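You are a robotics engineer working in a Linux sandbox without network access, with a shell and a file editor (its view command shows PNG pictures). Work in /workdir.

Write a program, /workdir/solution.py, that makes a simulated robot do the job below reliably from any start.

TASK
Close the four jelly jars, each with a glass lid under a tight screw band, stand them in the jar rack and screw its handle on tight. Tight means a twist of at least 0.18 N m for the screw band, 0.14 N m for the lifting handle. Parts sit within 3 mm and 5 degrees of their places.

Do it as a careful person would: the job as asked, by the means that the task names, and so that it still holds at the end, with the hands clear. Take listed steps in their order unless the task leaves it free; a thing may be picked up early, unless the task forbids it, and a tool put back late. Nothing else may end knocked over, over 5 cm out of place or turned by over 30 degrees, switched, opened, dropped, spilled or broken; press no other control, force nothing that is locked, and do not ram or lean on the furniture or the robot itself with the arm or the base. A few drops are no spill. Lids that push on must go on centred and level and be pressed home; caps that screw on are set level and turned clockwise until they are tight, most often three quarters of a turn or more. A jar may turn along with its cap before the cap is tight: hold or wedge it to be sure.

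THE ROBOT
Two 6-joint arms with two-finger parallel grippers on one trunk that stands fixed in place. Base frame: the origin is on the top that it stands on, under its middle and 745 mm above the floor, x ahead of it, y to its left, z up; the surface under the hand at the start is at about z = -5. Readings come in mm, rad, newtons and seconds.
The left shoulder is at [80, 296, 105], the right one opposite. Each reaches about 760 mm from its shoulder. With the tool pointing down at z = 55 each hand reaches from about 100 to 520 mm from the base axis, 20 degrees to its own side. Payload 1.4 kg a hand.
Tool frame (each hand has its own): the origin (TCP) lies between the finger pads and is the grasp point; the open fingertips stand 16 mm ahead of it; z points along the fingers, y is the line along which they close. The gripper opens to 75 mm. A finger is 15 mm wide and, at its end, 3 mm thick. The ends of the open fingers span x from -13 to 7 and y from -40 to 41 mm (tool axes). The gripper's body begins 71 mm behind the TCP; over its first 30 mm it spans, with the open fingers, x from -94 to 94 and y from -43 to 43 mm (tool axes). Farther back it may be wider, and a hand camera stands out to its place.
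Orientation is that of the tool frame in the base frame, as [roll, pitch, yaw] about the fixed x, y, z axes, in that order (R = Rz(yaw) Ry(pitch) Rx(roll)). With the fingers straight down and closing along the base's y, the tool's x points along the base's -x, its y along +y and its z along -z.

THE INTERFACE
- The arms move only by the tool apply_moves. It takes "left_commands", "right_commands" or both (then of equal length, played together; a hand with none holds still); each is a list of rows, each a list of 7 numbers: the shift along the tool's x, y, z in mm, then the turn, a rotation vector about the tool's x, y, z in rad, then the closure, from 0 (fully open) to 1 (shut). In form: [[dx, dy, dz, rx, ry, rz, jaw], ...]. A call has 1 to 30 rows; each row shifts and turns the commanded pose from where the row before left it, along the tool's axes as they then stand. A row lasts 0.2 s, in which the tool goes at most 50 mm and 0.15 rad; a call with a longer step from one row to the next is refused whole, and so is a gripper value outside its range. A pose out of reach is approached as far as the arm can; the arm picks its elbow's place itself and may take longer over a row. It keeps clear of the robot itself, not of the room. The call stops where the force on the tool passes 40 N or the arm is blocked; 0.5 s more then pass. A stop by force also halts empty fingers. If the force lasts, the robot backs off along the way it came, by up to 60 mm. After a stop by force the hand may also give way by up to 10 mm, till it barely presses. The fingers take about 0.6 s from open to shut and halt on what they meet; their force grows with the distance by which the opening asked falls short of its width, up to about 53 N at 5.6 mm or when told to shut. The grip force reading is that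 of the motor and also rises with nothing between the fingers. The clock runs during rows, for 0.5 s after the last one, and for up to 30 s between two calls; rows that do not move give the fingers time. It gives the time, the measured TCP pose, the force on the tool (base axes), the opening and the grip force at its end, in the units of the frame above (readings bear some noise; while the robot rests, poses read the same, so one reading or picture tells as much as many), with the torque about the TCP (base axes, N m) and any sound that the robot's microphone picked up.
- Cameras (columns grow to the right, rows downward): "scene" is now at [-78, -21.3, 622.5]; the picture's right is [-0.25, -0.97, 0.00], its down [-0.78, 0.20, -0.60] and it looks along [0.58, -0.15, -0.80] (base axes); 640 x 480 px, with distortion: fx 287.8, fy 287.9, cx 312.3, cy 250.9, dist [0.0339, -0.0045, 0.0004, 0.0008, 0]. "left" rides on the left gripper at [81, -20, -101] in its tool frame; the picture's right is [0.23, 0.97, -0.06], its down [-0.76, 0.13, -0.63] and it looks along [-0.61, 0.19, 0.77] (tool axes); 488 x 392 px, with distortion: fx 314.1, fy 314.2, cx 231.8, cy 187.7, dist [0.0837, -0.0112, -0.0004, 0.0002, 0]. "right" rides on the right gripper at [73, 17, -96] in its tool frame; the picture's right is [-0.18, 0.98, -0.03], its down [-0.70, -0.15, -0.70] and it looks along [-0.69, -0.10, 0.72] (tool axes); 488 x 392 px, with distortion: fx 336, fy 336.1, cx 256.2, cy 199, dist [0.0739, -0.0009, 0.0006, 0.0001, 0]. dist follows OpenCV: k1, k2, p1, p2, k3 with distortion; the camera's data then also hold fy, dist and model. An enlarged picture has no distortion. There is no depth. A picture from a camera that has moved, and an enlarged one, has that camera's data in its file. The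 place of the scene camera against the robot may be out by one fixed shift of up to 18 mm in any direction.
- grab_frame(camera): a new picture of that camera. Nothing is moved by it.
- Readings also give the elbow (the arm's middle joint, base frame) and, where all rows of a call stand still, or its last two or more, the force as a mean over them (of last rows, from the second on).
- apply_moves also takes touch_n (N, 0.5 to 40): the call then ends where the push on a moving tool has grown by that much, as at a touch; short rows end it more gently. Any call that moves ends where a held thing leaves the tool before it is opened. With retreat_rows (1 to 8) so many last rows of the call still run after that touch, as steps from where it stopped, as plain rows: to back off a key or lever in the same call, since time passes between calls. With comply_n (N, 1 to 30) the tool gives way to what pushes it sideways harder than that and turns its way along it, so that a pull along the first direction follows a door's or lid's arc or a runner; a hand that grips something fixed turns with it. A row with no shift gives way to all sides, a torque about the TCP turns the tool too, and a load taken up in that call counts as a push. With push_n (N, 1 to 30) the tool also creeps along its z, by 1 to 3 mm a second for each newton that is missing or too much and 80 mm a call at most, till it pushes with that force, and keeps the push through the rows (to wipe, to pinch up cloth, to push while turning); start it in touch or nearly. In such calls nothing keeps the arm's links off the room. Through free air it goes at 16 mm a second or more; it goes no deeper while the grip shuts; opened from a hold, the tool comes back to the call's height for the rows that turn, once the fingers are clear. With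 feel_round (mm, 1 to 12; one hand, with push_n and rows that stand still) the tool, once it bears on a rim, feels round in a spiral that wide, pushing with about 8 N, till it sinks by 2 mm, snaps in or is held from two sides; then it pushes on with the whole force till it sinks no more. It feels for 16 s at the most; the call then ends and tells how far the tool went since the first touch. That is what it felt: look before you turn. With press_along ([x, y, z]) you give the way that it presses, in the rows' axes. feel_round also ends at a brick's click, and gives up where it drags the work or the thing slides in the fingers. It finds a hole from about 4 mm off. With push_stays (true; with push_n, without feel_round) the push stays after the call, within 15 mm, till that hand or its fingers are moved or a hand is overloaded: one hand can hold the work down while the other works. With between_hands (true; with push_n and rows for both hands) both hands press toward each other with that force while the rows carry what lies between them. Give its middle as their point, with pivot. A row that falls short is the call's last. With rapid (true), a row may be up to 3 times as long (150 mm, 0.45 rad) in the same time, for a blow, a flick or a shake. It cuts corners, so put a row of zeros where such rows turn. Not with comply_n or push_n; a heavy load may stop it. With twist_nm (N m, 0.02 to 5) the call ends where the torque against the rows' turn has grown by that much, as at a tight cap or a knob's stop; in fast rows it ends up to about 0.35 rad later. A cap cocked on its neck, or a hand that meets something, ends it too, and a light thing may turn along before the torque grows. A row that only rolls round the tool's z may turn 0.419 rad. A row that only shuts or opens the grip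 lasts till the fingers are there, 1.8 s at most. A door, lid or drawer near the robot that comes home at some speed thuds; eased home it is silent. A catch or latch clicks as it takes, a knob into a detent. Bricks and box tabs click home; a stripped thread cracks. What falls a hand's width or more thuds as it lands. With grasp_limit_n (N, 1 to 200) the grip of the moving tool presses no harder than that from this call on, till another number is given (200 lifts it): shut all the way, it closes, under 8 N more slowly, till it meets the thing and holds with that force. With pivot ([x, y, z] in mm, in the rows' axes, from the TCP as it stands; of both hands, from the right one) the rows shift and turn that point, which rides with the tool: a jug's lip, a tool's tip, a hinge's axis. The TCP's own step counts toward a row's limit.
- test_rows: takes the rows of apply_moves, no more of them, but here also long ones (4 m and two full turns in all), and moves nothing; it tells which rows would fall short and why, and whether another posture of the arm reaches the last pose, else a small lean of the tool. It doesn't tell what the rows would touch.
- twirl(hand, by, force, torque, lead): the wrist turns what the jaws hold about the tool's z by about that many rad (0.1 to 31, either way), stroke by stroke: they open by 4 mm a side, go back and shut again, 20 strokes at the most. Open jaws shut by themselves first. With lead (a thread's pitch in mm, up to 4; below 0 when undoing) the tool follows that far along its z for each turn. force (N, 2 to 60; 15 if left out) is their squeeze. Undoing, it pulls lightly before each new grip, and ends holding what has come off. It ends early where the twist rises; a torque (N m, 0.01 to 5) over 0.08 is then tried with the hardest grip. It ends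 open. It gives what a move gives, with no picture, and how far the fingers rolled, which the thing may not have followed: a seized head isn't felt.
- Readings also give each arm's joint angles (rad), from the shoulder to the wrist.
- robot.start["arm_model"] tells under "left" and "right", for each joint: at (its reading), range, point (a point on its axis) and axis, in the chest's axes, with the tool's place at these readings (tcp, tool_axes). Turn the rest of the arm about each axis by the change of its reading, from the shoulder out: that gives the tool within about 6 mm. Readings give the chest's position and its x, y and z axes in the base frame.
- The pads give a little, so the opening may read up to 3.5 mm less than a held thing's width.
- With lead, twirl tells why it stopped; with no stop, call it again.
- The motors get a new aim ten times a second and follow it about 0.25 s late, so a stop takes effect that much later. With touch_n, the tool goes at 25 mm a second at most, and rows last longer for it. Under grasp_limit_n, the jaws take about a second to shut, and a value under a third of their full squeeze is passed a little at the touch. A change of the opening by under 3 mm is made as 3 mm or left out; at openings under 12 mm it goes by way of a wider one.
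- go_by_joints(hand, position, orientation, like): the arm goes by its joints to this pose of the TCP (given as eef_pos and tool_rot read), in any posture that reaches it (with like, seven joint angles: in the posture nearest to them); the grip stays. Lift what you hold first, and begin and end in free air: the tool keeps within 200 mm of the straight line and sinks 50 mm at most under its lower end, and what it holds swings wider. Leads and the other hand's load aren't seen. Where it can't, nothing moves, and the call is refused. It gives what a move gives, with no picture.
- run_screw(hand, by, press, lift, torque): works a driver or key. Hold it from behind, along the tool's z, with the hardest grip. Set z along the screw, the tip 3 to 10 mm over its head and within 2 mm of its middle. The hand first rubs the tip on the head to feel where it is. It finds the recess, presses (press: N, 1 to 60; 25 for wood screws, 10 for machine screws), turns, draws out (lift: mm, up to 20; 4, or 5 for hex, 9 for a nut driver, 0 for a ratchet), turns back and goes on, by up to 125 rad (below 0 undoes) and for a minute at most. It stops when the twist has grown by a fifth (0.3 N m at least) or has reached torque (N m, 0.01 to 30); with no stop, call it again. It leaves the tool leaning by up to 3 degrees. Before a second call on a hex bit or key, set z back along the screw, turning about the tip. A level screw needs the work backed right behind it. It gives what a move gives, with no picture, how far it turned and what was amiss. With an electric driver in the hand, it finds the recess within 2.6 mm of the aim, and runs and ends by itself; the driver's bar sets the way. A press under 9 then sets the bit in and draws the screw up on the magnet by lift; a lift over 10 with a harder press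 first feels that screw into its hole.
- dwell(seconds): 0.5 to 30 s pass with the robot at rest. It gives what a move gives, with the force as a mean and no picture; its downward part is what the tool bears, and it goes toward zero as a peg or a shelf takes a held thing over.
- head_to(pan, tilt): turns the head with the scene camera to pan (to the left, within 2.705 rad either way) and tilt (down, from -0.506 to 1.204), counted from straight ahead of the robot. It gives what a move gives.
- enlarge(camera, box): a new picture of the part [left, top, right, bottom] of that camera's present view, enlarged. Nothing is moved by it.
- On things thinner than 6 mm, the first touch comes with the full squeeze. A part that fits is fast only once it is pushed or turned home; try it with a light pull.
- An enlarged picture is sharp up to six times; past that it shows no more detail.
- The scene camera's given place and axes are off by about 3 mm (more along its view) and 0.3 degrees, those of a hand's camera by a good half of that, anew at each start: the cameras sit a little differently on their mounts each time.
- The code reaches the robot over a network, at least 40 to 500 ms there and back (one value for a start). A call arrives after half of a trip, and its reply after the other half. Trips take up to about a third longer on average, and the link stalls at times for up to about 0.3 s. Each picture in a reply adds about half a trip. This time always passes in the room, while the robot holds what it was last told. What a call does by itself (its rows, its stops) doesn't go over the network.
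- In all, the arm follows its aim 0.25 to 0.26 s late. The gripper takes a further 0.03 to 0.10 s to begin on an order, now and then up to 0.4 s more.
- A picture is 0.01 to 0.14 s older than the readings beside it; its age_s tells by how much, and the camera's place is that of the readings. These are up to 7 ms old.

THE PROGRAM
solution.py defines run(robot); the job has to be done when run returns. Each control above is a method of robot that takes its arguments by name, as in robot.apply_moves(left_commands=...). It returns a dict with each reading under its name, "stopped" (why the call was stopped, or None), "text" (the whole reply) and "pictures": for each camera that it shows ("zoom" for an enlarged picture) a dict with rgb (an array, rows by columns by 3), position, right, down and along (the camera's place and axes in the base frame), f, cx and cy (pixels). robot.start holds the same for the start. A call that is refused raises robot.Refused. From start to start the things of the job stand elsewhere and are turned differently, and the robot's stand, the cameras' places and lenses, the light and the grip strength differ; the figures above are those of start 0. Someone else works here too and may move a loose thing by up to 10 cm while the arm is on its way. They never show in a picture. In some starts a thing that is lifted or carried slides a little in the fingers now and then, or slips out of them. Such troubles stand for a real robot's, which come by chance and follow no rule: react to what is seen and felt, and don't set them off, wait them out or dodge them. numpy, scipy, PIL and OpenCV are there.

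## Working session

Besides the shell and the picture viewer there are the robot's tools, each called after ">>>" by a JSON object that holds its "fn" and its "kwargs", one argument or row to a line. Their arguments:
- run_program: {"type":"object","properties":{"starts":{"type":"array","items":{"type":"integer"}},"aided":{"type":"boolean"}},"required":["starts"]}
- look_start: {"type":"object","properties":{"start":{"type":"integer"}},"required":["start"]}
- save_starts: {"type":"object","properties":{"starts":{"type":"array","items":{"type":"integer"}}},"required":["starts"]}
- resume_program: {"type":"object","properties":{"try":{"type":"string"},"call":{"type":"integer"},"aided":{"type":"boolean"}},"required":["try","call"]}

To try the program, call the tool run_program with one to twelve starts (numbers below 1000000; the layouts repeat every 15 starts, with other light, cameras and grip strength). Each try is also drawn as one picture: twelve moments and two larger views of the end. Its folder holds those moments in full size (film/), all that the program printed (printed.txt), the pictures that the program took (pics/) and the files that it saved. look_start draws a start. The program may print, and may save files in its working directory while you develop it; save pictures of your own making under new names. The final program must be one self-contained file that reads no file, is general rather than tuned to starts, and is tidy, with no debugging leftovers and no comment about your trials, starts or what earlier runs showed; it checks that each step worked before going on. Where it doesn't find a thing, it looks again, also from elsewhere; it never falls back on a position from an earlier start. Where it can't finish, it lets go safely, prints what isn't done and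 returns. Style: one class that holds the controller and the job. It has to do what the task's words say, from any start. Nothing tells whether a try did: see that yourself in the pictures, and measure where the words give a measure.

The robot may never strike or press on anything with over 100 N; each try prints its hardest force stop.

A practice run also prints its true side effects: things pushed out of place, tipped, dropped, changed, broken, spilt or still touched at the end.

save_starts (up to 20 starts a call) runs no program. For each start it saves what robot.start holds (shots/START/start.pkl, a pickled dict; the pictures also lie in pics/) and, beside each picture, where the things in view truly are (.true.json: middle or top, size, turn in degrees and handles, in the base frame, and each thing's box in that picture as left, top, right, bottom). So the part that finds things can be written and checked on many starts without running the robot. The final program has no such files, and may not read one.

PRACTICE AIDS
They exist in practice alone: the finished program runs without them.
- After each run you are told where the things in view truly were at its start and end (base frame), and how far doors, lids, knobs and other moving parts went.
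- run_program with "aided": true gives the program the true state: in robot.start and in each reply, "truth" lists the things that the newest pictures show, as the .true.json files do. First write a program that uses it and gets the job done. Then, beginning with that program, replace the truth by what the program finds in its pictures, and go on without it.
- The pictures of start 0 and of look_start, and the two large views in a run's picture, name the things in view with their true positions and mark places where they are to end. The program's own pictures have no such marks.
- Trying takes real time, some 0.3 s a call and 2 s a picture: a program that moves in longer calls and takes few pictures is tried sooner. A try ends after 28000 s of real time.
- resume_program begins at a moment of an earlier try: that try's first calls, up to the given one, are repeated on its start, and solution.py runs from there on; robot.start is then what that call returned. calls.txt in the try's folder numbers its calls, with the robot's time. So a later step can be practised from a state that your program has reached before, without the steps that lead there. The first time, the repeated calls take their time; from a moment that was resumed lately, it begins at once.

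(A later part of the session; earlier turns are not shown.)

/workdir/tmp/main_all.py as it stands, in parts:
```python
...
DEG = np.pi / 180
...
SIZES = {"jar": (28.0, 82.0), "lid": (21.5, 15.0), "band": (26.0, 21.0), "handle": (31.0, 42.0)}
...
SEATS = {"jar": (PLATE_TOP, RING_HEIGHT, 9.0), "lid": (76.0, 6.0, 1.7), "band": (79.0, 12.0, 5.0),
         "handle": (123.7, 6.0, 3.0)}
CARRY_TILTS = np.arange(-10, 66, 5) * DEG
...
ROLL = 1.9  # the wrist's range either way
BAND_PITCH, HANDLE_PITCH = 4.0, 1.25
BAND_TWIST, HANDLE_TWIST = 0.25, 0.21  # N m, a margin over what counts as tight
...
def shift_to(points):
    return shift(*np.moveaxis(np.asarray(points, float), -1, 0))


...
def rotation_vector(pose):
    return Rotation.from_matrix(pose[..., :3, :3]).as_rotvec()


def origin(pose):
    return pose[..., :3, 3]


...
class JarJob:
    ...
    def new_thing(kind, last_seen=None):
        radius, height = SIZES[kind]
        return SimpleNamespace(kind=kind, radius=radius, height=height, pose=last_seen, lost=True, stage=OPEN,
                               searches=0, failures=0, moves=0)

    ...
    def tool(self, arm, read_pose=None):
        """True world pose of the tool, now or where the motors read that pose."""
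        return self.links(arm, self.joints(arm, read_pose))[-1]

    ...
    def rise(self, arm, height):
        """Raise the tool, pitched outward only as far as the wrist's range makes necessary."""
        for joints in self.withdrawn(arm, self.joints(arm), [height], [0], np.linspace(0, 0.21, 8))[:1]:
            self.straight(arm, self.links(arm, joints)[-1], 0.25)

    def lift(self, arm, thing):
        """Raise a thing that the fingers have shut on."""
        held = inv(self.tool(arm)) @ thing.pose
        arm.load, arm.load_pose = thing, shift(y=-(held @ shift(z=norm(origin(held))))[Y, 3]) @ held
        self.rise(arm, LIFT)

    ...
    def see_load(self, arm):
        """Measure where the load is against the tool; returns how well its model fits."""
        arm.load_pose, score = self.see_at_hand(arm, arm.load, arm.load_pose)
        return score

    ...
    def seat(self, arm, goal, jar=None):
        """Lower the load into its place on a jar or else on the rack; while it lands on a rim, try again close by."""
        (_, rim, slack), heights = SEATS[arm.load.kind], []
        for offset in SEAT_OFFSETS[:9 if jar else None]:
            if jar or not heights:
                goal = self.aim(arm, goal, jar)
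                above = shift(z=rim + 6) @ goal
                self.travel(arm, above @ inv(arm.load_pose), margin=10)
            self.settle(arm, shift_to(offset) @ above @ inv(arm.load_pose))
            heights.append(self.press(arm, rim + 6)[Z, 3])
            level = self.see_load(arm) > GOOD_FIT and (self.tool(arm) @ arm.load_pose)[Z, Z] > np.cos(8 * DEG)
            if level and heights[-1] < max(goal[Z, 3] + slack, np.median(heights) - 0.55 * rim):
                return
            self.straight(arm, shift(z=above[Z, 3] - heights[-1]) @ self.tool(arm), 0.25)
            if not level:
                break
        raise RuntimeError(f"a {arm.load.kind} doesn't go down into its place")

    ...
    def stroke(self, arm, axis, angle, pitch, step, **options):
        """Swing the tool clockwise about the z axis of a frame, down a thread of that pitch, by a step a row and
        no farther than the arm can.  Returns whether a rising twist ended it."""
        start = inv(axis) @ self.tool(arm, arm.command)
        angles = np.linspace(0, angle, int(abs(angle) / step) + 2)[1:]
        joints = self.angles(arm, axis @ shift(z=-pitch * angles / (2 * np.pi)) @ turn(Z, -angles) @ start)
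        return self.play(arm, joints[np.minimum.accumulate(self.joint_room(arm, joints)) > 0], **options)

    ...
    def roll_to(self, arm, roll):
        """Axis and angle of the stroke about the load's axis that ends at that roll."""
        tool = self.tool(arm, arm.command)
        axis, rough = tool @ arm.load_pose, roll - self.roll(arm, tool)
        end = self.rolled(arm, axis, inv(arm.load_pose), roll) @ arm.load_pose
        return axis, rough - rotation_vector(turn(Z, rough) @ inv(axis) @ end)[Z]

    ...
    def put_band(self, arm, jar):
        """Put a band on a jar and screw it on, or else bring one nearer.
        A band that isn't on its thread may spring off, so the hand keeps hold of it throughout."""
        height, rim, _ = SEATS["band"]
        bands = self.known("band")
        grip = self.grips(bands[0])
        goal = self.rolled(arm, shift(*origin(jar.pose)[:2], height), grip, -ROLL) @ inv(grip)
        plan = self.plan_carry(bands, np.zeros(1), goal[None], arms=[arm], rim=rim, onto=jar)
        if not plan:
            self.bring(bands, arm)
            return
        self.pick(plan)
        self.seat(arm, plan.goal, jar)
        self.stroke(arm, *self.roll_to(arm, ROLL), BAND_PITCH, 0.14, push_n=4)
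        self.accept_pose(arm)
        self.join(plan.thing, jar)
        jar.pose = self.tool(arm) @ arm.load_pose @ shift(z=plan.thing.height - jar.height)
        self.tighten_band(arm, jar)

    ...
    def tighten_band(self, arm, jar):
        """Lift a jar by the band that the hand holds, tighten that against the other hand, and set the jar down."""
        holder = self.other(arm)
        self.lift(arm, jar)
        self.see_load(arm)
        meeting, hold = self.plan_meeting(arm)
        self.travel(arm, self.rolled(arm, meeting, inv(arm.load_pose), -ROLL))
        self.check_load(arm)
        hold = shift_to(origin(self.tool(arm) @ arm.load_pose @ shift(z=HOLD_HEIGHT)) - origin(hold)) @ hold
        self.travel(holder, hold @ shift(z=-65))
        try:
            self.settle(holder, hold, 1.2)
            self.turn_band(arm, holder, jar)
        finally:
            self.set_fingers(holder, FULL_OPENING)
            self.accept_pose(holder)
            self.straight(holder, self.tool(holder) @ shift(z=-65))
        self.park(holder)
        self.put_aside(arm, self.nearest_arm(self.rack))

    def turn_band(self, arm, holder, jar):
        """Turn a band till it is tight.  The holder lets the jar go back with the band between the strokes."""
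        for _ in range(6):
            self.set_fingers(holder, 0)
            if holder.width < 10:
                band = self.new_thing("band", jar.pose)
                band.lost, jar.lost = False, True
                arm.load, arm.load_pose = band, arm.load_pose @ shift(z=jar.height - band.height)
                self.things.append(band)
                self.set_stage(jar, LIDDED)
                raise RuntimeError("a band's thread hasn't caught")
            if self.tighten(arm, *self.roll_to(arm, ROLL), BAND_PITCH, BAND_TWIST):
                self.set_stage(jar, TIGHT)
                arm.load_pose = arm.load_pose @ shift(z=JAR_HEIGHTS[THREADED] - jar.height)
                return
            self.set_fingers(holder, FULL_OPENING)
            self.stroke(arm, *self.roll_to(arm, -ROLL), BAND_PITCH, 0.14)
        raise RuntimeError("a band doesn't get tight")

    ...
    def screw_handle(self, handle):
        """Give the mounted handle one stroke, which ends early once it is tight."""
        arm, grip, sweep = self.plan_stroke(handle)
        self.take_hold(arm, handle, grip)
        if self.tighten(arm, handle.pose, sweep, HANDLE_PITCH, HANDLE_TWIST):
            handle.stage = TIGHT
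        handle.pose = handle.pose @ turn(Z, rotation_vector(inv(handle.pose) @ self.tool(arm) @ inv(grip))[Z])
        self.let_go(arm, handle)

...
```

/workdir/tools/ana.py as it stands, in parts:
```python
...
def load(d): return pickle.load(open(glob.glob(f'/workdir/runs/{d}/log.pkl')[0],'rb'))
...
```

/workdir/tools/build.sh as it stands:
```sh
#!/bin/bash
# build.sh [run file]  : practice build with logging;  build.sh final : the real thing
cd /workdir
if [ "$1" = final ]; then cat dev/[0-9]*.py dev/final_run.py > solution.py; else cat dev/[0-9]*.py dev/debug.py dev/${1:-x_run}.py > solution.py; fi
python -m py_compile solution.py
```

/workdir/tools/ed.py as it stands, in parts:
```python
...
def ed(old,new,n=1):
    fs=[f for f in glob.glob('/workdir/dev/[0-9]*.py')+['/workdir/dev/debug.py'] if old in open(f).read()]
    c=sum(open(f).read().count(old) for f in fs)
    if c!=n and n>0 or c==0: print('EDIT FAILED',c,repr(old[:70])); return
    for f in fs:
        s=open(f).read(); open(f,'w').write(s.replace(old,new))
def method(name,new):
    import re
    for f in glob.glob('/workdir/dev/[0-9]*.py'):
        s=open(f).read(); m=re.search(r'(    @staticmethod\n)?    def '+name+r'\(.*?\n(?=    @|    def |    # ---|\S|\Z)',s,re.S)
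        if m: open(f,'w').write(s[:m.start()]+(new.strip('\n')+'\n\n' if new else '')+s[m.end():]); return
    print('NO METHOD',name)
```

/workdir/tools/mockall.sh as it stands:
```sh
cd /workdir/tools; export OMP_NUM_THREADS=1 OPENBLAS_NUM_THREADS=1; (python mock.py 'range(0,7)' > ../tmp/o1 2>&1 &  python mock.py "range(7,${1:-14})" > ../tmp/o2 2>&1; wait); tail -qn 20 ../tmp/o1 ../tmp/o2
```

```bash
cd /workdir && cat dev/debug.py dev/x_run.py dev/final_run.py; grep -n "stroke\|tighten\|PROBE" runs/042_start120/log.txt | tail -30
```

```text
import pickle, time, traceback, copy, sys
np.set_printoptions(precision=1, suppress=True, linewidth=220)
class Spy:
    def __init__(s, robot):
        s.r = robot; s.start = robot.start; s.Refused = robot.Refused; s.n = 0; s.t = robot.start.get('t', 0); s.truth = robot.start.get('truth', [])
        s.out = open('log.txt', 'w'); s.t0 = time.time(); s.most = 6
    def say(s, *a):
        print(f'[{s.n} {s.t:.0f}]', *a, file=s.out, flush=True)
    def __getattr__(s, name):
        def f(**k):
            r = getattr(s.r, name)(**k); s.n += 1; s.t = r.get('t', s.t)
            if r.get('pictures'): s.truth = r.get('truth', [])
            x = [l for l in r['text'].split('\n') if any(w in l.lower() for w in ('sound', 'stopp', 'short', 'reach', 'thud', 'crack', 'click', 'left the', 'heard'))]
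            if x: s.say('!!', x)
            return r
        return f
class Debug(JarJob):
    def __init__(s, robot, resume=None):
        s.spy = Spy(robot); s.say = s.spy.say; s.views = []; s.moves = []; s.marks = {}
        if resume: s.robot = s.spy; s.reading = robot.start; s.random = np.random.default_rng(0); s.spy.n = resume[1]; s.resume(*resume)
        else: super().__init__(s.spy)
    def where(s):
        return '/'.join(f.name for f in traceback.extract_stack()[:-2] if hasattr(JarJob, f.name) and f.name not in ('look', 'send', 'play', 'follow', 'attempt', 'work'))
    def look(s, arm=None, point=None, radius=None):
        v = super().look(arm, point, radius)
        d = {k: x for k, x in vars(v).items() if k not in ('rgb', 'arm', 'visible')}
        s.views.append(copy.deepcopy(dict(d, n=s.spy.n, name=arm.name if arm else 'scene', where=s.where(), point=point, truth=s.spy.truth,
                        state=s.state())))
        return v
    def state(s):
        d = {k: v for k, v in vars(s).items() if k not in ('spy', 'say', 'views', 'moves', 'marks', 'robot', 'reading', 'lenses', 'random')}
        d['reading'] = {k: v for k, v in s.reading.items() if k not in ('pictures', 'text', 'truth', 'arm_model')}
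        return d
    def send(s, arm, steps, **k):
        c = arm.command; r = super().send(arm, steps, **k); R = s.reading; h = arm.name
        s.moves.append(dict(n=s.spy.n, t=R['t'], h=h, cmd=c, got=s.read_pose(h), qc=s.joints(arm, c), q=s.joints(arm), F=R[h + '_contact_force'], T=R[h + '_wrist_torque'], w=arm.width, where=s.where(), rows=len(steps)))
        return r
    def fit_arm(s, arm, sg):
        m = super().fit_arm(arm, sg)
        if len(sg) > 6: s.say('cal', arm.name, arm.offsets / DEG, s.base(arm) - origin(arm.given_foot), rotation_vector(arm.foot) / DEG, origin(arm.mount) - origin(arm.given_mount), m)
        return m
    def take_stock(s, view):
        a = [t.lost for t in s.things]; r = super().take_stock(view)
        ch = [f"{t.kind}{s.middle(t)}{'LOST' * t.lost}" for t, l in zip(s.things, a) if t.lost != l]
        if ch or not r: s.say('stock', r, *ch)
        return r
    def note(s, e):
        print(f'[{s.spy.n}]', str(e)[:60]); s.say('SETBACK', e, [f.name for f in traceback.extract_tb(e.__traceback__)][1:]); s.spy.setbacks = vars(s.spy).get('setbacks', 0) + 1
        if s.spy.setbacks > s.spy.most: raise KeyError('enough')
    def follow_rack(s):
        b = origin(s.rack); r = super().follow_rack()
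        if r: s.say('RACK MOVED', b, origin(s.rack))
        return r
    def gaze_at_rack(s, g):
        r = super().gaze_at_rack(g); s.say(' gaze', None if r is None else (origin(r), rotation_vector(r) / DEG)); return r
    def sight_rack(s, arm, near):
        try: c = super().sight_rack(arm, near)
        except RuntimeError as e:
            if 'rack isn' not in str(e) or not vars(s.spy).get('lenient'): raise
            s.say(' sight FAILED'); return shift()
        p = s.rack @ shift(z=127); s.say(' sight', origin(c @ s.rack) - origin(s.rack), 'stud', origin(c @ p) - origin(p), rotation_vector(c) / DEG); return c
    def let_go(s, arm, thing):
        super().let_go(arm, thing)
        if thing.stage == RACKED: s.measure(arm, thing, thing.pose)
    def near(s, p, r=45):
        return ' '.join(f"{t['name'].split()[-1]}{[int(x) for x in t['centre']]}y{t['yaw']:.0f}t{t['tilt']}" for t in s.spy.truth if apart(t['centre'], p) < r)
    def fit(s, view, edges, guess, spreads, reach, visible):
        p, sc = super().fit(view, edges, guess, spreads, reach, visible); d = inv(guess) @ p; w = s.where().split('/')
        if sc <= max([f['score'] for f in s.views[-1].get('fits', [])], default=-1) + .03: return p, sc
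        s.views[-1].setdefault('fits', []).append(dict(edges=[(b.astype(np.float16), m) for b, m in edges], guess=guess, spreads=spreads, reach=reach, visible=np.packbits(visible > 0), pose=p, score=sc))
        s.say(' fit', (['-'] + [x for x in w if x not in ('fit', 'measure', 'see_load', 'see_at_hand', 'check_load')])[-1], origin(p), 'd', origin(d), rotation_vector(d) / DEG, f'{sc:.2f}', s.near(origin(p)))
        return p, sc
    def plan_carry(s, *a, **k):
        t = time.process_time(); p = super().plan_carry(*a, **k)
        s.say('plan', s.where().replace('next_step/', '').replace('/plan_carry', ''), p and (p.arm.name, p.thing.kind, origin(p.thing.pose).round(), origin(p.goal).round(), 'tilt', round(np.arccos(-p.grip[Z, Z]) / DEG), 'cost', round(float(p.cost), 1)), f'{time.process_time() - t:.1f}s')
        return p
    def ft(s, arm): return f"F{np.array(s.reading[arm.name + '_contact_force'])} T{s.reading[arm.name + '_wrist_torque']} w{arm.width}"
    def press(s, arm, *a, **k):
        if 'seat' in s.where() and arm.load.kind in COVERS and vars(s.spy).get('hover'):
            jar = min(s.known('jar'), key=lambda t: apart(origin(t.pose), origin(s.tool(arm)))); q, sc = s.measure(arm, jar, jar.pose, 6); T = s.tool(arm)
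            s.say(' hover', arm.load.kind, 'load-jar tool xy: noted', (origin(T @ arm.load_pose) - origin(jar.pose))[:2] @ T[:2, :2], 'seen', (origin(T @ arm.load_pose) - origin(q @ shift(z=80)))[:2] @ T[:2, :2], f'{sc:.2f}')
        b = s.tool(arm) @ arm.load_pose; p = super().press(arm, *a, **k); s.say(' press', k, origin(b), '->', origin(p), s.ft(arm), s.reading['stopped']); return p
    def grasp(s, arm, *a, **k):
        try: super().grasp(arm, *a, **k)
        finally: s.say(' grasp', arm.name, s.ft(arm))
    def stroke(s, arm, axis, angle, *a, **k):
        b = inv(axis) @ s.tool(arm); r = super().stroke(arm, axis, angle, *a, **k); went = angle / 2 - rotation_vector(turn(Z, angle / 2) @ inv(axis) @ s.tool(arm) @ inv(b))[Z]
        if angle > 0: s.say(' stroke', round(angle / DEG), round(went / DEG), r, origin(s.tool(arm)), s.ft(arm), 'Tax %.2f' % (axis[:3, 2] @ s.reading[arm.name + '_wrist_torque']))
        return r
    def next_step(s):
        s.say('STEP'); s.marks[s.spy.n] = copy.deepcopy(s.state()); return super().next_step()
    def resume(s, path, n):
        L = pickle.load(open(path, 'rb')); st = L['marks'].get(n) or ([v['state'] for v in L['views'] if v['n'] == n] + [L['state']])[0]; st.pop('reading'); vars(s).update(st); [vars(a).setdefault('hemmed_in', 0) for a in s.arms]
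        s.lenses = {k: SimpleNamespace(**x, rgb=np.zeros((*x['size'][::-1], 3), np.uint8)) for k, x in L['lenses'].items()}
    def save(s):
        pickle.dump(dict(views=s.views, moves=s.moves, marks=s.marks, state=s.state(), lenses={k: {a: b for a, b in vars(v).items() if a not in ('rgb', 'arm', 'visible')} for k, v in s.lenses.items()}), open('log.pkl', 'wb'))
def probe(j):
    h=j.known('handle')[0]; j.turn_head(np.arctan2(h.pose[Y,3],h.pose[X,3]+80)/2)
    for t in j.known(): j.measure(None,t,t.pose)
    arm,grip,_=j.plan_stroke(h); j.take_hold(arm,h,grip); out=[]
    def yaws(): j.look(arm); return [t['yaw'] for t in j.spy.truth if t['name'] in('lifting handle','jar rack')]
    a=yaws()
    for k in range(9):
        JarJob.stroke(j,arm,h.pose,DEG*(k>0),0,1); j.send(arm,np.zeros((2,6))); out.append(round(float(j.reading[arm.name+'_wrist_torque'][2]),2))
        if abs(out[-1]-out[0])>.25: break
    j.say('PROBE',a,yaws(),out); j.let_go(arm,h); j.park(arm)
def run(robot):
    j=Debug(robot); j.spy.most=9
    try:
        j.work()
        if not j.undone(): probe(j)
    except Exception as e: print('ERR',e); j.say(traceback.format_exc())
    finally: j.save(); print([t.stage for t in j.things if t.kind in('jar','handle')], round(time.time()-j.spy.t0))

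def run(robot):
    JarJob(robot).work()
162:[402 732]  stroke 246 1 True [ 273.8 -268.4  180.5] F[ 0.9 -0.3  0. ] T[0.07, 0.0, -0.03] w50.1 Tax -0.04
164:[403 733]  stroke 12 1 True [ 273.1 -268.9  180.4] F[-0.2  0.5 -1.6] T[0.04, -0.06, -0.01] w50.1 Tax 0.00
186:[458 821]  stroke 233 232 False [ 333.3 -528.6   93.8] F[-0.3  0.7  5.5] T[-0.14, 0.03, 0.07] w50.9 Tax 0.07
187:[460 822]  fit tighten_band [ 329.7 -529.7  106.4] d [-0.3  0.2  0.1] [-0.  -0.1 -0. ] 0.63 jar[327, -521, 48]y-60t2 lid[327, -522, 91]y95t2 band[328, -522, 94]y-69t2
188:[460 822]  fit tighten_band [ 330.7 -529.3  107.1] d [ 0.7  0.3 -0.5] [-0.2 -2.1  0. ] 0.84 jar[327, -521, 48]y-60t2 lid[327, -522, 91]y95t2 band[328, -522, 94]y-69t2
189:[463 834]  fit tighten_band [ 259.2 -245.   144.4] d [ 0.1  0.  -0.2] [-0. -0. -0.] 0.83 jar[261, -220, 94]y-139t23 lid[258, -238, 132]y16t23 band[257, -238, 136]y-149t23
190:[472 861]  stroke 253 251 False [ 261.2 -247.8  139.8] F[-0.4  0.3 -1.9] T[-0.21, -0.15, 0.0] w50.7 Tax 0.08
192:[477 876]  stroke 253 70 True [ 263.3 -243.4  143.9] F[ 2.2  0.3 -1.7] T[0.06, 0.11, -0.1] w50.7 Tax -0.14
194:[478 877]  stroke 12 0 True [ 263.2 -243.7  143.9] F[-2.4  0.8 -1.1] T[-0.04, -0.06, 0.05] w50.7 Tax 0.07
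196:[482 884]  stroke 252 1 True [ 256.6 -244.9  142.8] F[ 1.7 -0.4 -0.8] T[0.07, -0.03, -0.05] w50.5 Tax -0.04
198:[483 885]  stroke 12 0 True [ 256.2 -243.4  142.1] F[ 2.9  0.3 -0.2] T[-0.03, -0.01, 0.05] w50.5 Tax 0.05
258:[662 1172]  stroke 70 69 False [445.9 -78.1 164.4] F[-2.  -3.2  0.2] T[-0.31, 0.23, 0.05] w59.2 Tax 0.05
262:[676 1198]  stroke 90 90 False [444.1 -78.  165.1] F[-1.8 -1.8 -0.4] T[0.02, 0.1, 0.0] w16.9 Tax -0.00
266:[691 1223]  stroke 90 89 False [444.7 -78.5 164.7] F[-1.5 -1.9  0.1] T[-0.33, 0.06, 0.04] w59.2 Tax 0.04
270:[708 1250]  stroke 90 90 False [445.6 -77.7 164.1] F[-4.1 -5.   0.1] T[0.06, -0.02, 0.08] w16.9 Tax 0.08
274:[720 1270]  stroke 90 89 False [446.2 -78.9 163.5] F[-4.5 -4.1 -0.3] T[-0.37, -0.01, 0.1] w59.2 Tax 0.10
278:[735 1296]  stroke 90 89 False [444.4 -77.7 164.7] F[4.4 4.4 6.3] T[-0.13, 0.26, 0.06] w16.6 Tax 0.06
282:[751 1321]  stroke 90 89 False [445.7 -78.5 163.6] F[-1.3 -2.3  0.8] T[-0.37, 0.37, 0.09] w59.2 Tax 0.09
286:[764 1343]  stroke 90 90 False [446.3 -78.8 164.5] F[-5.4 -5.4 -0.2] T[0.27, -0.17, 0.05] w16.6 Tax 0.05
290:[781 1370]  stroke 90 89 False [445.1 -79.5 161.9] F[-3.8 -0.2  0.1] T[-0.27, -0.05, 0.07] w59.2 Tax 0.07
294:[792 1390]  stroke 90 90 False [445.5 -78.  163.3] F[5.  3.8 3.5] T[0.01, 0.25, 0.11] w16.8 Tax 0.11
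298:[806 1414]  stroke 90 89 False [447.1 -80.4 163.1] F[-3.9 -1.9 -0.3] T[-0.38, 0.07, 0.0] w59.2 Tax 0.00
302:[818 1435]  stroke 90 90 False [445.8 -78.4 161.4] F[5.  2.7 5.4] T[0.02, 0.22, 0.1] w16.6 Tax 0.10
306:[830 1454]  stroke 90 89 False [446.4 -80.  160.8] F[-3.8 -4.1  0.9] T[-0.26, 0.27, 0.07] w59.2 Tax 0.07
310:[845 1478]  stroke 90 89 False [445.7 -79.8 163.4] F[2.3 1.6 3.3] T[0.05, 0.12, 0.05] w16.6 Tax 0.05
314:[859 1505]  stroke 110 108 False [444.7 -77.9 159.9] F[-0.4  0.  -0.5] T[-0.54, 0.55, 0.11] w59.2 Tax 0.11
318:[871 1525]  stroke 90 90 False [445.8 -78.4 158.7] F[-3. -4.  1.] T[-0.2, -0.07, 0.16] w16.9 Tax 0.16
323:[884 1542]  stroke 90 10 True [445.9 -84.7 159.7] F[-1.4 -0.3 -0.7] T[0.04, -0.03, -0.11] w59.2 Tax -0.11
325:[885 1544]  stroke 12 1 True [445.7 -84.4 159.7] F[-2.2 -0.6 -0.1] T[0.02, 0.01, -0.15] w59.2 Tax -0.15
333:[927 1583] PROBE [-172.0, -46.0] [-172.0, -52.0] [0.13, 0.18, 0.21, 0.2, 0.24, 0.26, 0.26, 0.25, 0.34]
```

```bash
cd /workdir && grep -H "PROBE" runs/*/log.txt | sed 's/runs\///; s/\/log.txt//' | cut -c1-170; for r in runs/042_start*; do echo $r; grep " stroke" $r/log.txt | tail -5 | cut -c1-150; done
```

```text
027_start59:[1121 2167] PROBE [-72.0, 54.0] [-72.0, 54.0] [-0.11, 0.0, 0.19]
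027_start62:[967 1987] PROBE [-14.0, 98.0] [-14.0, 98.0] [-0.09, 0.08, 0.17]
033_start70:[893 1508] PROBE [-118.0, 92.0] [-118.0, 92.0] [0.01, 0.14, 0.22, 0.38]
033_start71:[958 1710] PROBE [-101.0, 109.0] [-101.0, 109.0] [-0.01, 0.13, 0.25]
033_start74:[882 1790] PROBE [-72.0, 50.0] [-72.0, 48.0] [-0.01, 0.16, 0.18, 0.24, 0.38]
033_start75:[886 1594] PROBE [-172.0, 129.0] [-172.0, 127.0] [0.04, 0.13, 0.28, 0.24, 0.45]
033_start76:[921 1593] PROBE [17.0, 123.0] [17.0, 123.0] [-0.05, 0.12, 0.24]
033_start77:[831 1750] PROBE [-14.0, 94.0] [-14.0, 91.0] [0.03, 0.12, 0.17, 0.19, 0.22, 0.36]
033_start78:[904 1666] PROBE [12.0, -47.0] [12.0, -49.0] [0.02, 0.14, 0.22, 0.22, 0.36]
033_start80:[908 1785] PROBE [-109.0, 101.0] [-109.0, 101.0] [-0.01, 0.17, 0.33]
042_start112:[858 1485] PROBE [-87.0, -102.0] [-87.0, -102.0] [0.05, 0.06, 0.28, 0.38]
042_start113:[870 1637] PROBE [-25.0, 65.0] [-25.0, 65.0] [-0.09, 0.15, 0.17]
042_start114:[956 1912] PROBE [-102.0, 18.0] [-102.0, 18.0] [-0.03, 0.13, 0.18, 0.29]
042_start115:[927 1652] PROBE [-118.0, 94.0] [-118.0, 93.0] [-0.05, 0.19, 0.26]
042_start116:[991 1780] PROBE [-101.0, 111.0] [-101.0, 109.0] [-0.03, 0.14, 0.22, 0.14, 0.18, 0.28]
042_start117:[921 1738] PROBE [-105.0, -105.0] [-105.0, -105.0] [-0.14, 0.16]
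042_start119:[970 1778] PROBE [-72.0, 49.0] [-72.0, 49.0] [-0.1, 0.16]
042_start120:[927 1583] PROBE [-172.0, -46.0] [-172.0, -52.0] [0.13, 0.18, 0.21, 0.2, 0.24, 0.26, 0.26, 0.25, 0.34]
042_start122:[872 1549] PROBE [-14.0, -89.0] [-14.0, -89.0] [-0.02, 0.21, 0.31]
042_start123:[957 1647] PROBE [12.0, 135.0] [12.0, 135.0] [-0.07, 0.07, 0.22]
runs/042_start112
[801 1410]  stroke 200 199 False [345.1 225.9 160.9] F[4.9 0.7 0.6] T[-0.1, 0.05, 0.06] w59.2 Tax 0.06
[814 1434]  stroke 200 76 True [344.  226.3 159.6] F[0.  0.5 0.7] T[-0.09, 0.04, -0.04] w59.2 Tax -0.04
[815 1436]  stroke 12 0 True [344.  226.  159.5] F[-0.2 -0.3  0.8] T[-0.03, 0.02, 0.04] w59.2 Tax 0.04
[827 1452]  stroke 200 1 True [344.7 222.1 162.6] F[ 0.9 -0.7  1.6] T[0.05, 0.03, 0.05] w16.8 Tax 0.05
[828 1454]  stroke 12 0 True [344.8 222.2 162.5] F[-0.3 -0.1  0. ] T[0.03, 0.0, 0.03] w16.8 Tax 0.03
runs/042_start113
[817 1573]  stroke 90 90 False [355.4 208.8 160.4] F[-4.3  0.2 -1.5] T[-0.1, -0.08, 0.05] w16.8 Tax 0.05
[829 1592]  stroke 90 32 True [351.9 206.5 159.2] F[ 2.2 -0.3  0.5] T[0.0, 0.1, -0.07] w59.1 Tax -0.07
[830 1594]  stroke 12 1 True [352.  207.  159.1] F[ 0.6 -0.4  1. ] T[-0.04, -0.08, -0.02] w59.1 Tax -0.02
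[842 1607]  stroke 50 0 True [353.2 207.  160.1] F[-1.3  0.9  0.6] T[-0.02, -0.1, -0.11] w59.1 Tax -0.11
[843 1608]  stroke 12 0 True [353.2 207.1 160.1] F[-1.3  0.3 -0.4] T[-0.05, -0.09, -0.05] w59.1 Tax -0.05
runs/042_start114
[901 1840]  stroke 90 89 False [ 261.1 -221.9  160.8] F[ 0.1  0.6 -0.3] T[-0.59, 0.33, 0.05] w59.2 Tax 0.05
[912 1859]  stroke 90 31 True [ 258.9 -226.7  161.1] F[0.5 1.7 0.3] T[0.0, -0.04, -0.2] w16.7 Tax -0.20
[913 1860]  stroke 12 1 True [ 258.9 -226.7  161.1] F[-0.4  0.1  0.4] T[0.05, -0.05, -0.07] w16.7 Tax -0.07
[926 1878]  stroke 70 7 True [ 259.7 -225.1  161.3] F[ 0.  -0.3  0.2] T[0.02, 0.06, 0.04] w16.7 Tax 0.04
[927 1879]  stroke 12 0 True [ 259.7 -225.   161.3] F[ 0.2  0.1 -0.5] T[-0.03, -0.04, 0.04] w16.7 Tax 0.04
runs/042_start115
[868 1583]  stroke 90 89 False [273.1 327.8 161.9] F[-1.5  0.9  1.9] T[-0.08, 0.03, 0.08] w16.7 Tax 0.08
[882 1605]  stroke 90 28 True [271.4 325.1 160.3] F[0.4 0.2 0.4] T[0.06, 0.06, -0.19] w59.2 Tax -0.19
[883 1606]  stroke 12 1 True [271.3 325.  160.3] F[ 0.6 -0.1  0.1] T[0.18, 0.16, -0.09] w59.2 Tax -0.09
[897 1622]  stroke 70 2 True [271.9 324.8 160.3] F[ 0.9  1.  -0.5] T[0.04, 0.05, -0.16] w59.2 Tax -0.16
[898 1623]  stroke 12 1 True [271.9 325.  160.3] F[-0.8 -0.7  0. ] T[0.11, 0.09, -0.06] w59.2 Tax -0.06
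runs/042_start116
[931 1714]  stroke 90 89 False [ 280.7 -226.5  161.1] F[ 0.1 -0.5  0.5] T[-0.02, 0.14, 0.05] w16.7 Tax 0.05
[943 1732]  stroke 90 23 True [ 280.9 -229.7  161.1] F[ 0.6 -0.8  0.6] T[0.03, -0.04, -0.13] w59.2 Tax -0.13
[944 1733]  stroke 12 1 True [ 280.8 -229.4  161. ] F[-0.2 -0.6 -0.1] T[-0.01, 0.12, -0.08] w59.2 Tax -0.08
[956 1746]  stroke 70 3 True [ 279.  -230.3  159.2] F[-1.1 -0.3  0.5] T[-0.04, -0.07, -0.21] w59.2 Tax -0.21
[957 1747]  stroke 12 1 True [ 278.8 -230.   159.2] F[ 0.4 -0.4 -0.3] T[0.13, 0.08, -0.1] w59.2 Tax -0.10
runs/042_start117
[867 1671]  stroke 90 90 False [370.2 252.6 159.6] F[-3.9 -0.4 -1. ] T[0.1, 0.02, 0.08] w16.6 Tax 0.08
[882 1694]  stroke 90 21 True [367.3 247.1 160.7] F[-0.2 -0.3  1.2] T[0.06, -0.17, -0.14] w59.2 Tax -0.14
[883 1696]  stroke 12 1 True [367.4 247.3 160.7] F[-0.6  0.4  1.1] T[0.06, -0.1, -0.13] w59.2 Tax -0.13
[895 1710]  stroke 70 7 True [366.6 248.5 157.6] F[-0.6 -1.1  0.5] T[0.04, -0.02, 0.0] w59.2 Tax -0.00
[896 1711]  stroke 12 0 True [366.6 248.7 157.5] F[-0.5 -1.3  1. ] T[0.06, -0.02, -0.02] w59.2 Tax -0.02
runs/042_start118
[623 1108]  stroke 246 245 False [ 262.2 -239.4  161.1] F[-0.3 -0.2 -1.2] T[0.01, -0.16, 0.02] w50.2 Tax 0.07
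[628 1124]  stroke 246 72 True [ 261.9 -242.4  163.8] F[-1.4  2.1 -3.2] T[0.07, -0.01, -0.05] w50.2 Tax -0.05
[629 1125]  stroke 12 0 True [ 261.6 -242.2  163.5] F[ 1.1  0.6 -0.1] T[0.01, 0.0, 0.03] w50.2 Tax 0.03
[633 1131]  stroke 246 2 True [ 259.  -244.5  162.5] F[ 2.   0.9 -0.1] T[0.11, 0.13, -0.05] w50.2 Tax -0.11
[634 1132]  stroke 12 1 True [ 259.1 -243.7  161.8] F[ 1.8  0.3 -0.4] T[0.08, 0.01, -0.05] w50.2 Tax -0.06
runs/042_start119
[917 1713]  stroke 90 90 False [293.2  86.3 161. ] F[-2.5  3.  -0.8] T[-0.07, -0.14, 0.1] w16.7 Tax 0.10
[931 1734]  stroke 90 21 True [288.4  84.9 160.3] F[-0.1  0.  -0.2] T[0.0, -0.07, -0.15] w59.2 Tax -0.15
[932 1736]  stroke 12 1 True [288.8  85.3 160.3] F[-1.1  0.6  0. ] T[0.05, -0.02, -0.17] w59.2 Tax -0.17
[944 1750]  stroke 70 2 True [288.7  84.9 159.1] F[-0.5  1.4  1. ] T[0.03, 0.0, -0.21] w59.2 Tax -0.21
[945 1751]  stroke 12 1 True [288.9  85.1 159.1] F[-0.5  0.2 -0.6] T[0.06, -0.08, -0.09] w59.2 Tax -0.09
runs/042_start120
[845 1478]  stroke 90 89 False [445.7 -79.8 163.4] F[2.3 1.6 3.3] T[0.05, 0.12, 0.05] w16.6 Tax 0.05
[859 1505]  stroke 110 108 False [444.7 -77.9 159.9] F[-0.4  0.  -0.5] T[-0.54, 0.55, 0.11] w59.2 Tax 0.11
[871 1525]  stroke 90 90 False [445.8 -78.4 158.7] F[-3. -4.  1.] T[-0.2, -0.07, 0.16] w16.9 Tax 0.16
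[884 1542]  stroke 90 10 True [445.9 -84.7 159.7] F[-1.4 -0.3 -0.7] T[0.04, -0.03, -0.11] w59.2 Tax -0.11
[885 1544]  stroke 12 1 True [445.7 -84.4 159.7] F[-2.2 -0.6 -0.1] T[0.02, 0.01, -0.15] w59.2 Tax -0.15
runs/042_start121
[475 990]  stroke 252 250 False [ 247.4 -260.9  163.8] F[ 1.2 -2.2  0.7] T[-0.07, 0.1, 0.03] w50.4 Tax 0.02
[480 1005]  stroke 252 67 True [ 245.3 -258.9  167.3] F[ 1.5 -0.6  0. ] T[0.05, 0.09, -0.05] w50.4 Tax -0.09
[481 1007]  stroke 12 1 True [ 244.5 -259.3  166.4] F[1.5 0.7 0.3] T[0.06, 0.08, 0.0] w50.4 Tax -0.05
[485 1014]  stroke 253 1 True [ 239.6 -261.2  163.3] F[ 2.   1.1 -0.9] T[0.0, -0.03, -0.1] w50.4 Tax -0.08
[486 1016]  stroke 12 1 True [ 238.3 -260.4  162.6] F[ 0.8  1.3 -1.2] T[-0.01, -0.09, -0.03] w50.4 Tax 0.00
runs/042_start122
[819 1488]  stroke 90 90 False [358.2 298.4 162.3] F[2.8 0.9 1.2] T[-0.08, -0.1, 0.09] w16.7 Tax 0.09
[831 1507]  stroke 90 27 True [357.4 294.6 159.7] F[-0.3  1.   0.6] T[-0.2, 0.06, -0.08] w59.3 Tax -0.08
[832 1508]  stroke 12 1 True [357.4 294.9 159.7] F[0.1 0.2 0.2] T[-0.1, -0.04, -0.12] w59.3 Tax -0.12
[844 1521]  stroke 70 6 True [357.8 296.2 160.7] F[-0.2 -0.3  0.2] T[0.14, 0.05, 0.09] w59.3 Tax 0.09
[845 1522]  stroke 12 0 True [357.8 296.  160.8] F[ 0.2 -0.2 -0.2] T[0.12, 0.01, 0.0] w59.3 Tax -0.00
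runs/042_start123
[904 1580]  stroke 90 90 False [ 270.6 -126.9  160.4] F[-3.6 -2.3 -0.9] T[0.15, -0.18, 0.03] w16.8 Tax 0.03
[917 1598]  stroke 90 22 True [ 272.1 -130.3  161.3] F[-1.7  1.  -0.6] T[-0.16, -0.07, -0.2] w59.2 Tax -0.20
[918 1600]  stroke 12 1 True [ 271.7 -129.8  161.1] F[ 1.4  0.  -0.7] T[0.05, 0.03, -0.03] w59.2 Tax -0.03
[929 1616]  stroke 200 4 True [ 273.9 -128.2  162.1] F[0.9 1.6 0.8] T[-0.1, 0.04, -0.19] w17.0 Tax -0.19
[930 1617]  stroke 12 1 True [ 273.7 -127.9  162. ] F[1.4 1.  1.1] T[0.0, 0.01, 0.0] w17.0 Tax -0.00
```

```bash
cd /workdir/tools && cat > rackyaw.py <<'E'
import pickle,glob,sys
for r in sorted(glob.glob('../runs/04[2]_start*')+glob.glob('../runs/033_start*')):
    try: L=pickle.load(open(r+'/log.pkl','rb'))
    except Exception as e: print(r,e); continue
    out=[]
    for v in L['views']:
        if 'screw_handle' in v['where'] or 'mount' in v['where'] or v is L['views'][-1]:
            y=[(t['yaw'],round(t['centre'][0]),round(t['centre'][1])) for t in v['truth'] if t['name']=='jar rack']
            if y and (not out or out[-1][1]!=y[0]): out.append((v['n'],y[0]))
    print(r[8:],out)
E
python rackyaw.py; cat ed.py
```

```text
033_start70 [(624, (-118.0, 286, 326))]
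033_start71 [(671, (-101.0, 277, -229)), (831, (-101.0, 277, -230)), (958, (-101.0, 277, -229))]
033_start72 [(568, (-104.0, 385, 250))]
033_start73 [(916, (-108.0, 257, -298)), (933, (-108.0, 258, -298)), (1003, (-108.0, 257, -298))]
033_start74 [(603, (-72.0, 290, 73)), (756, (-72.0, 290, 72)), (794, (-72.0, 289, 72))]
033_start75 [(584, (-172.0, 447, -74))]
033_start76 [(641, (19.0, 388, -103)), (765, (19.0, 387, -103)), (801, (19.0, 388, -103)), (884, (19.0, 387, -103)), (921, (17.0, 385, -102))]
033_start77 [(561, (-13.0, 353, 291)), (577, (-13.0, 354, 291)), (739, (-13.0, 354, 290)), (789, (-14.0, 354, 290))]
033_start78 [(694, (12.0, 273, -131))]
033_start80 [(636, (-109.0, 308, -217)), (849, (-109.0, 308, -218)), (861, (-109.0, 308, -217)), (874, (-109.0, 307, -217))]
042_start112 [(659, (-85.0, 350, 220)), (693, (-86.0, 350, 220)), (821, (-87.0, 351, 219))]
042_start113 [(599, (-23.0, 369, 201)), (721, (-23.0, 369, 200)), (836, (-24.0, 368, 201)), (870, (-25.0, 368, 202))]
042_start114 [(693, (-101.0, 259, -221)), (814, (-102.0, 259, -221))]
042_start115 [(632, (-118.0, 286, 326)), (660, (-118.0, 285, 326)), (708, (-118.0, 286, 326))]
042_start116 [(712, (-101.0, 277, -229)), (877, (-101.0, 277, -230))]
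042_start117 [(652, (-104.0, 385, 250)), (738, (-104.0, 385, 249)), (809, (-105.0, 385, 249))]
042_start118 [(1225, (-108.0, 257, -298))]
042_start119 [(699, (-72.0, 290, 73)), (835, (-72.0, 290, 72)), (970, (-72.0, 289, 72))]
042_start120 [(625, (-172.0, 447, -74))]
042_start121 [(650, (19.0, 388, -103))]
042_start122 [(596, (-13.0, 353, 291)), (626, (-13.0, 354, 291)), (718, (-14.0, 354, 291)), (729, (-14.0, 354, 290))]
042_start123 [(686, (12.0, 273, -131))]
import glob
def ed(old,new,n=1):
    fs=[f for f in glob.glob('/workdir/dev/[0-9]*.py')+['/workdir/dev/debug.py'] if old in open(f).read()]
    c=sum(open(f).read().count(old) for f in fs)
    if c!=n and n>0 or c==0: print('EDIT FAILED',c,repr(old[:70])); return
    for f in fs:
        s=open(f).read(); open(f,'w').write(s.replace(old,new))
def method(name,new):
    import re
    for f in glob.glob('/workdir/dev/[0-9]*.py'):
        s=open(f).read(); m=re.search(r'(    @staticmethod\n)?    def '+name+r'\(.*?\n(?=    @|    def |    # ---|\S|\Z)',s,re.S)
        if m: open(f,'w').write(s[:m.start()]+(new.strip('\n')+'\n\n' if new else '')+s[m.end():]); return
    print('NO METHOD',name)
```

```bash
cd /workdir/tools
python - <<'E'
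from ed import *
ed('"handle": (123.7, 6.0, 3.0)}','"handle": (123.7, 6.0, 1.3)}')
ed('''        self.stroke(arm, *self.roll_to(arm, ROLL), BAND_PITCH, 0.14, push_n=4)
''','''        axis, angle = self.roll_to(arm, ROLL)
        self.stroke(arm, shift_to(origin(axis)), angle, BAND_PITCH, 0.14, push_n=4)
''')
ed('[Z, Z] > np.cos(8 * DEG)','[Z, Z] > np.cos(5 * DEG)')
ed('''        self.lift(arm, jar)
        self.see_load(arm)
''','''        self.lift(arm, jar)
        self.rise(arm, SIZES["lid"][1])
        self.see_load(arm)
''')
method('tighten','''
    def tighten(self, arm, thing, axis, angle, pitch, twist):
        """A stroke that ends at a twist, with a slow second try.  Returns whether the thing is tight.  One stop
        may be a hand that meets something, so the next stroke, with a fresh grip, has to stop at once."""
        start, was_snug = self.tool(arm), thing.snug
        thing.snug = (self.stroke(arm, axis, angle, pitch, 0.065, twist_nm=twist)
                      and self.stroke(arm, axis, 12 * DEG, 0.0, 0.02, twist_nm=twist))
        return was_snug and thing.snug and norm(rotation_vector(inv(start) @ self.tool(arm))) < 12 * DEG
''')
ed('self.tighten(arm, *self.roll_to','self.tighten(arm, jar, *self.roll_to')
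ed('self.tighten(arm, handle.pose,','self.tighten(arm, handle, handle.pose,')
ed('searches=0, failures=0, moves=0)','snug=False, searches=0, failures=0, moves=0)')
ed("[vars(a).setdefault('hemmed_in', 0) for a in s.arms]","[vars(a).setdefault('hemmed_in', 0) for a in s.arms]; [vars(a).setdefault('snug', False) for a in s.things]")
E
grep -n "tighten(" mock*.py; ./build.sh && time bash mockall.sh 15 2>&1 | tail -30
```

```text
mock.py:24:    def tighten(s,*a): return s.random.random()<.6 or super().tighten(*a)
0 Rl10:0 Rb0:3 M[213  16  46]38 Lj>15:6 Rl5:0 Rb0:1 M[ 257 -130   70]22 Rj>40:11 Lj>5:9 Rl5:0 Rb0:1 M[261 -74  85]13 Rl5:0 Rb0:2 M[ 314 -258   95]26 Lh>60:9 Rj30:3 Rj20:2 Lj20:1 Rj10:0 Rh25:2 rS70/45 rS90/45 | sim 678s cpu 21s jar z/tilt [190.   0.]
1 Rl0:0 Rb0:1 M[192 -42  61]23 Rj>10:6 Rj>40:12 Lj>15:10 Rl0:0 Rb0:1 M[ 228 -165   68]20 Rl0:0 Rb0:1 M[ 291 -198   82]22 Rl10:2 Rb0:7 M[ 254 -171   89]12 Rh>114:17 Rh>64:7 Rj15:1 Rj15:1 Rj5:0 Rj5:0 Rh20:2 rS70/35 | sim 651s cpu 33s jar z/tilt [175.  11.]
2 Lj>35:11 Rl0:1 Lb0:3 M[215  44  80]16 Lj>10:11 Rl15:1 Rb0:1 M[285 -40  35]39 Ll20:1 Lb0:3 M[371 179  88]18 Lj>40:14 Ll25:5 Lb0:5 M[341 211  76]20 Lh>64:10 Lj10:0 Lj10:0 Lj5:0 Lj5:0 Lh20:1 lS70/40 lS70/25 | sim 714s cpu 33s jar z/tilt [185.  11.]
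3 Rj>20:7 Rj>20:9 Rj>20:12 Lj>0:9 Rl0:0 Rb0:1 M[231  23  57]28 Rl5:0 Rb0:1 M[ 403 -250   86]20 Rl0:0 Rb0:1 M[ 372 -214   65]30 Rl5:1 Rb>35:8 Rb0:2 M[ 292 -246  108]15 Rh>99:21 Rh>64:7 Rj0:0 Rj0:0 Rj0:0 Rj5:0 Rh5:0 rS200/0 rS160/0 | sim 788s cpu 41s jar z/tilt [168.   0.]
4 Rl5:0 Rb0:1 M[181  -4  45]37 Rj>15:6 Lj>5:8 Rl5:0 Rb0:1 M[261 -21  44]28 Lj>5:8 Rl20:1 Rb0:1 M[289 -44  30]37 Rl5:1 Rb0:1 M[ 308 -252  109]19 Lh>55:15 Rj5:0 Rj5:0 Rj0:0 Rj5:0 Rh15:1 rS70/30 rS90/30 rS90/30 | sim 780s cpu 29s jar z/tilt [198.   0.]
5 Rl0:0 Rb0:1 M[209 -47  42]27 Rj>0:6 Rj>25:9 Rj>20:9 Rl0:0 Rb0:2 M[ 384 -190   68]25 Rl10:0 Rb0:12 M[ 195 -165   80]17 Rl0:0 Rb>40:21 Rb0:2 M[ 389 -187   81]15 Rh>69:18 Rh>59:14 Rj0:0 Rj0:0 Rj0:0 Rj0:1 Rh10:0 rS200/0 | sim 721s cpu 52s jar z/tilt [147.   0.]
6 Ll0:0 Lb0:1 M[281 231  77]19 Ll10:0 Lb0:1 M[305 258  92]16 Lj>10:7 Ll5:0 Lb0:2 M[270 212  92]19 Lj>20:9 Ll5:0 Lb0:4 M[336 257  88]15 Lh>84:16 Lh>59:10 Lj0:0 Lj0:0 Lj0:0 Lj0:0 Lh15:1 lS50/25 | sim 659s cpu 60s jar z/tilt [207.   0.]
7 Ll5:0 Lb0:4 M[276 179  75]14 Lj>10:6 Ll5:0 Lb0:1 M[218   8  39]36 Lj>40:12 Ll25:2 Rb0:4 M[303 -70  64]30 Lj>10:7 Rl25:6 Lb>10:4 Rb0:1 M[295 -96  79]16 Lh>59:5 Lj5:0 Lj5:0 Lj5:0 Lj5:0 Lh15:1 lS70/30 | sim 708s cpu 22s jar z/tilt [121.   0.]
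8 Ll0:0 Lb0:1 M[204  95  79]17 Lj>0:3 Ll10:3 Lb0:1 M[237 183  83]21 Ll0:7 Lb0:3 M[272 203  73]18 Lj>5:6 Rl5:10 Rb0:1 M[201 -92  76]13 Lh>63:11 Lj30:3 Lj10:0 Lj5:0 Lj0:0 Lh15:1 lS50/20 lS90/20 lS90/20 | sim 694s cpu 32s jar z/tilt [169.  11.]
9 Rl5:0 Rb0:3 M[207 -15  91]18 Rj>40:12 Lj>5:7 Rl5:0 Rb0:1 M[293 -51  82]16 Lj>5:8 Rl15:1 Rb0:3 M[275 -56  60]28 Rl25:9 Rb>25:8 Rb0:1 M[ 336 -239   98]21 Rh>114:33 Rh>64:20 Rj0:0 Rj0:0 Rj0:0 Rj15:5 Rh20:7 rS50/30 rS90/30 rS90/30 | sim 759s cpu 46s jar z/tilt [190.  11.]
10 Ll0:0 Lb0:1 M[329 207  60]22 Ll20:1 Lb0:2 M[315 248  85]17 Ll10:2 Lb0:3 M[290 240  79]20 Lj>15:8 Ll25:2 Lb0:9 M[307 113  62]19 Lh>99:21 Lh>55:9 Lj0:0 Lj0:0 Lj0:0 Lj5:1 Lh15:1 lS50/20 | sim 661s cpu 35s jar z/tilt [241.   0.]
11 Rl5:0 Rb0:1 M[197 -54  55]30 Rl10:0 Rb0:4 M[318 -52  61]30 Lj>15:9 Rl5:0 Rb0:2 M[270 -89  76]21 Lj>5:9 Rl25:3 Rb0:2 M[277 -48  60]31 Rh>55:14 Rj5:0 Rj5:0 Rj5:0 Rj10:1 Rh20:2 rS50/30 rS90/30 rS90/30 rS90/30 rS90/30 | sim 757s cpu 38s jar z/tilt [188.  11.]
12 Lj>5:4 Lj>40:10 Ll0:0 Lb0:1 M[267 207  60]25 Ll15:3 Lb0:1 M[311 187  79]13 Lj>20:7 Rl10:0 Lb0:1 M[222  75  52]30 Ll10:7 Lb0:1 M[263 223  86]14 Lh>84:15 Rh>64:6 Lj5:0 Lj5:0 Lj5:0 Lj5:0 Lh15:1 lS70/25 | sim 738s cpu 26s jar z/tilt [170.   1.]
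13 Rl0:0 Rb0:1 M[207  25  38]36 Lj>35:10 Rl5:0 Rb0:1 M[202  23  49]32 Rj>25:9 Rj>10:9 Rl5:1 Rb0:1 M[261 -49  47]29 Rl20:1 Rb>40:8 Rb0:1 M[ 250 -202   83]19 Rh>55:11 Rj0:0 Rj0:0 Rj0:0 Rj0:1 Rh15:1 rS50/20 | sim 827s cpu 52s jar z/tilt [195.  11.]
14 Ll10:0 Lb>25:7 Lb0:8 M[325 232  96]25 Lj>10:29 Rl0:0 Rb0:1 M[196 -43  45]38 Lj>15:9 Rl0:0 Rb0:1 M[243 -81  83]25 Lj>20:8 Rl0:1 Rb0:8 M[ 349 -207   66]29 ERR there is no room for a jar ['next_step', 'close_jar', 'put_band', 'tighten_band', 'put_aside'] | sim 557s cpu 31s jar z/tilt [260.  11.]
real	4m42.882s
user	8m11.524s
sys	0m49.678s
```

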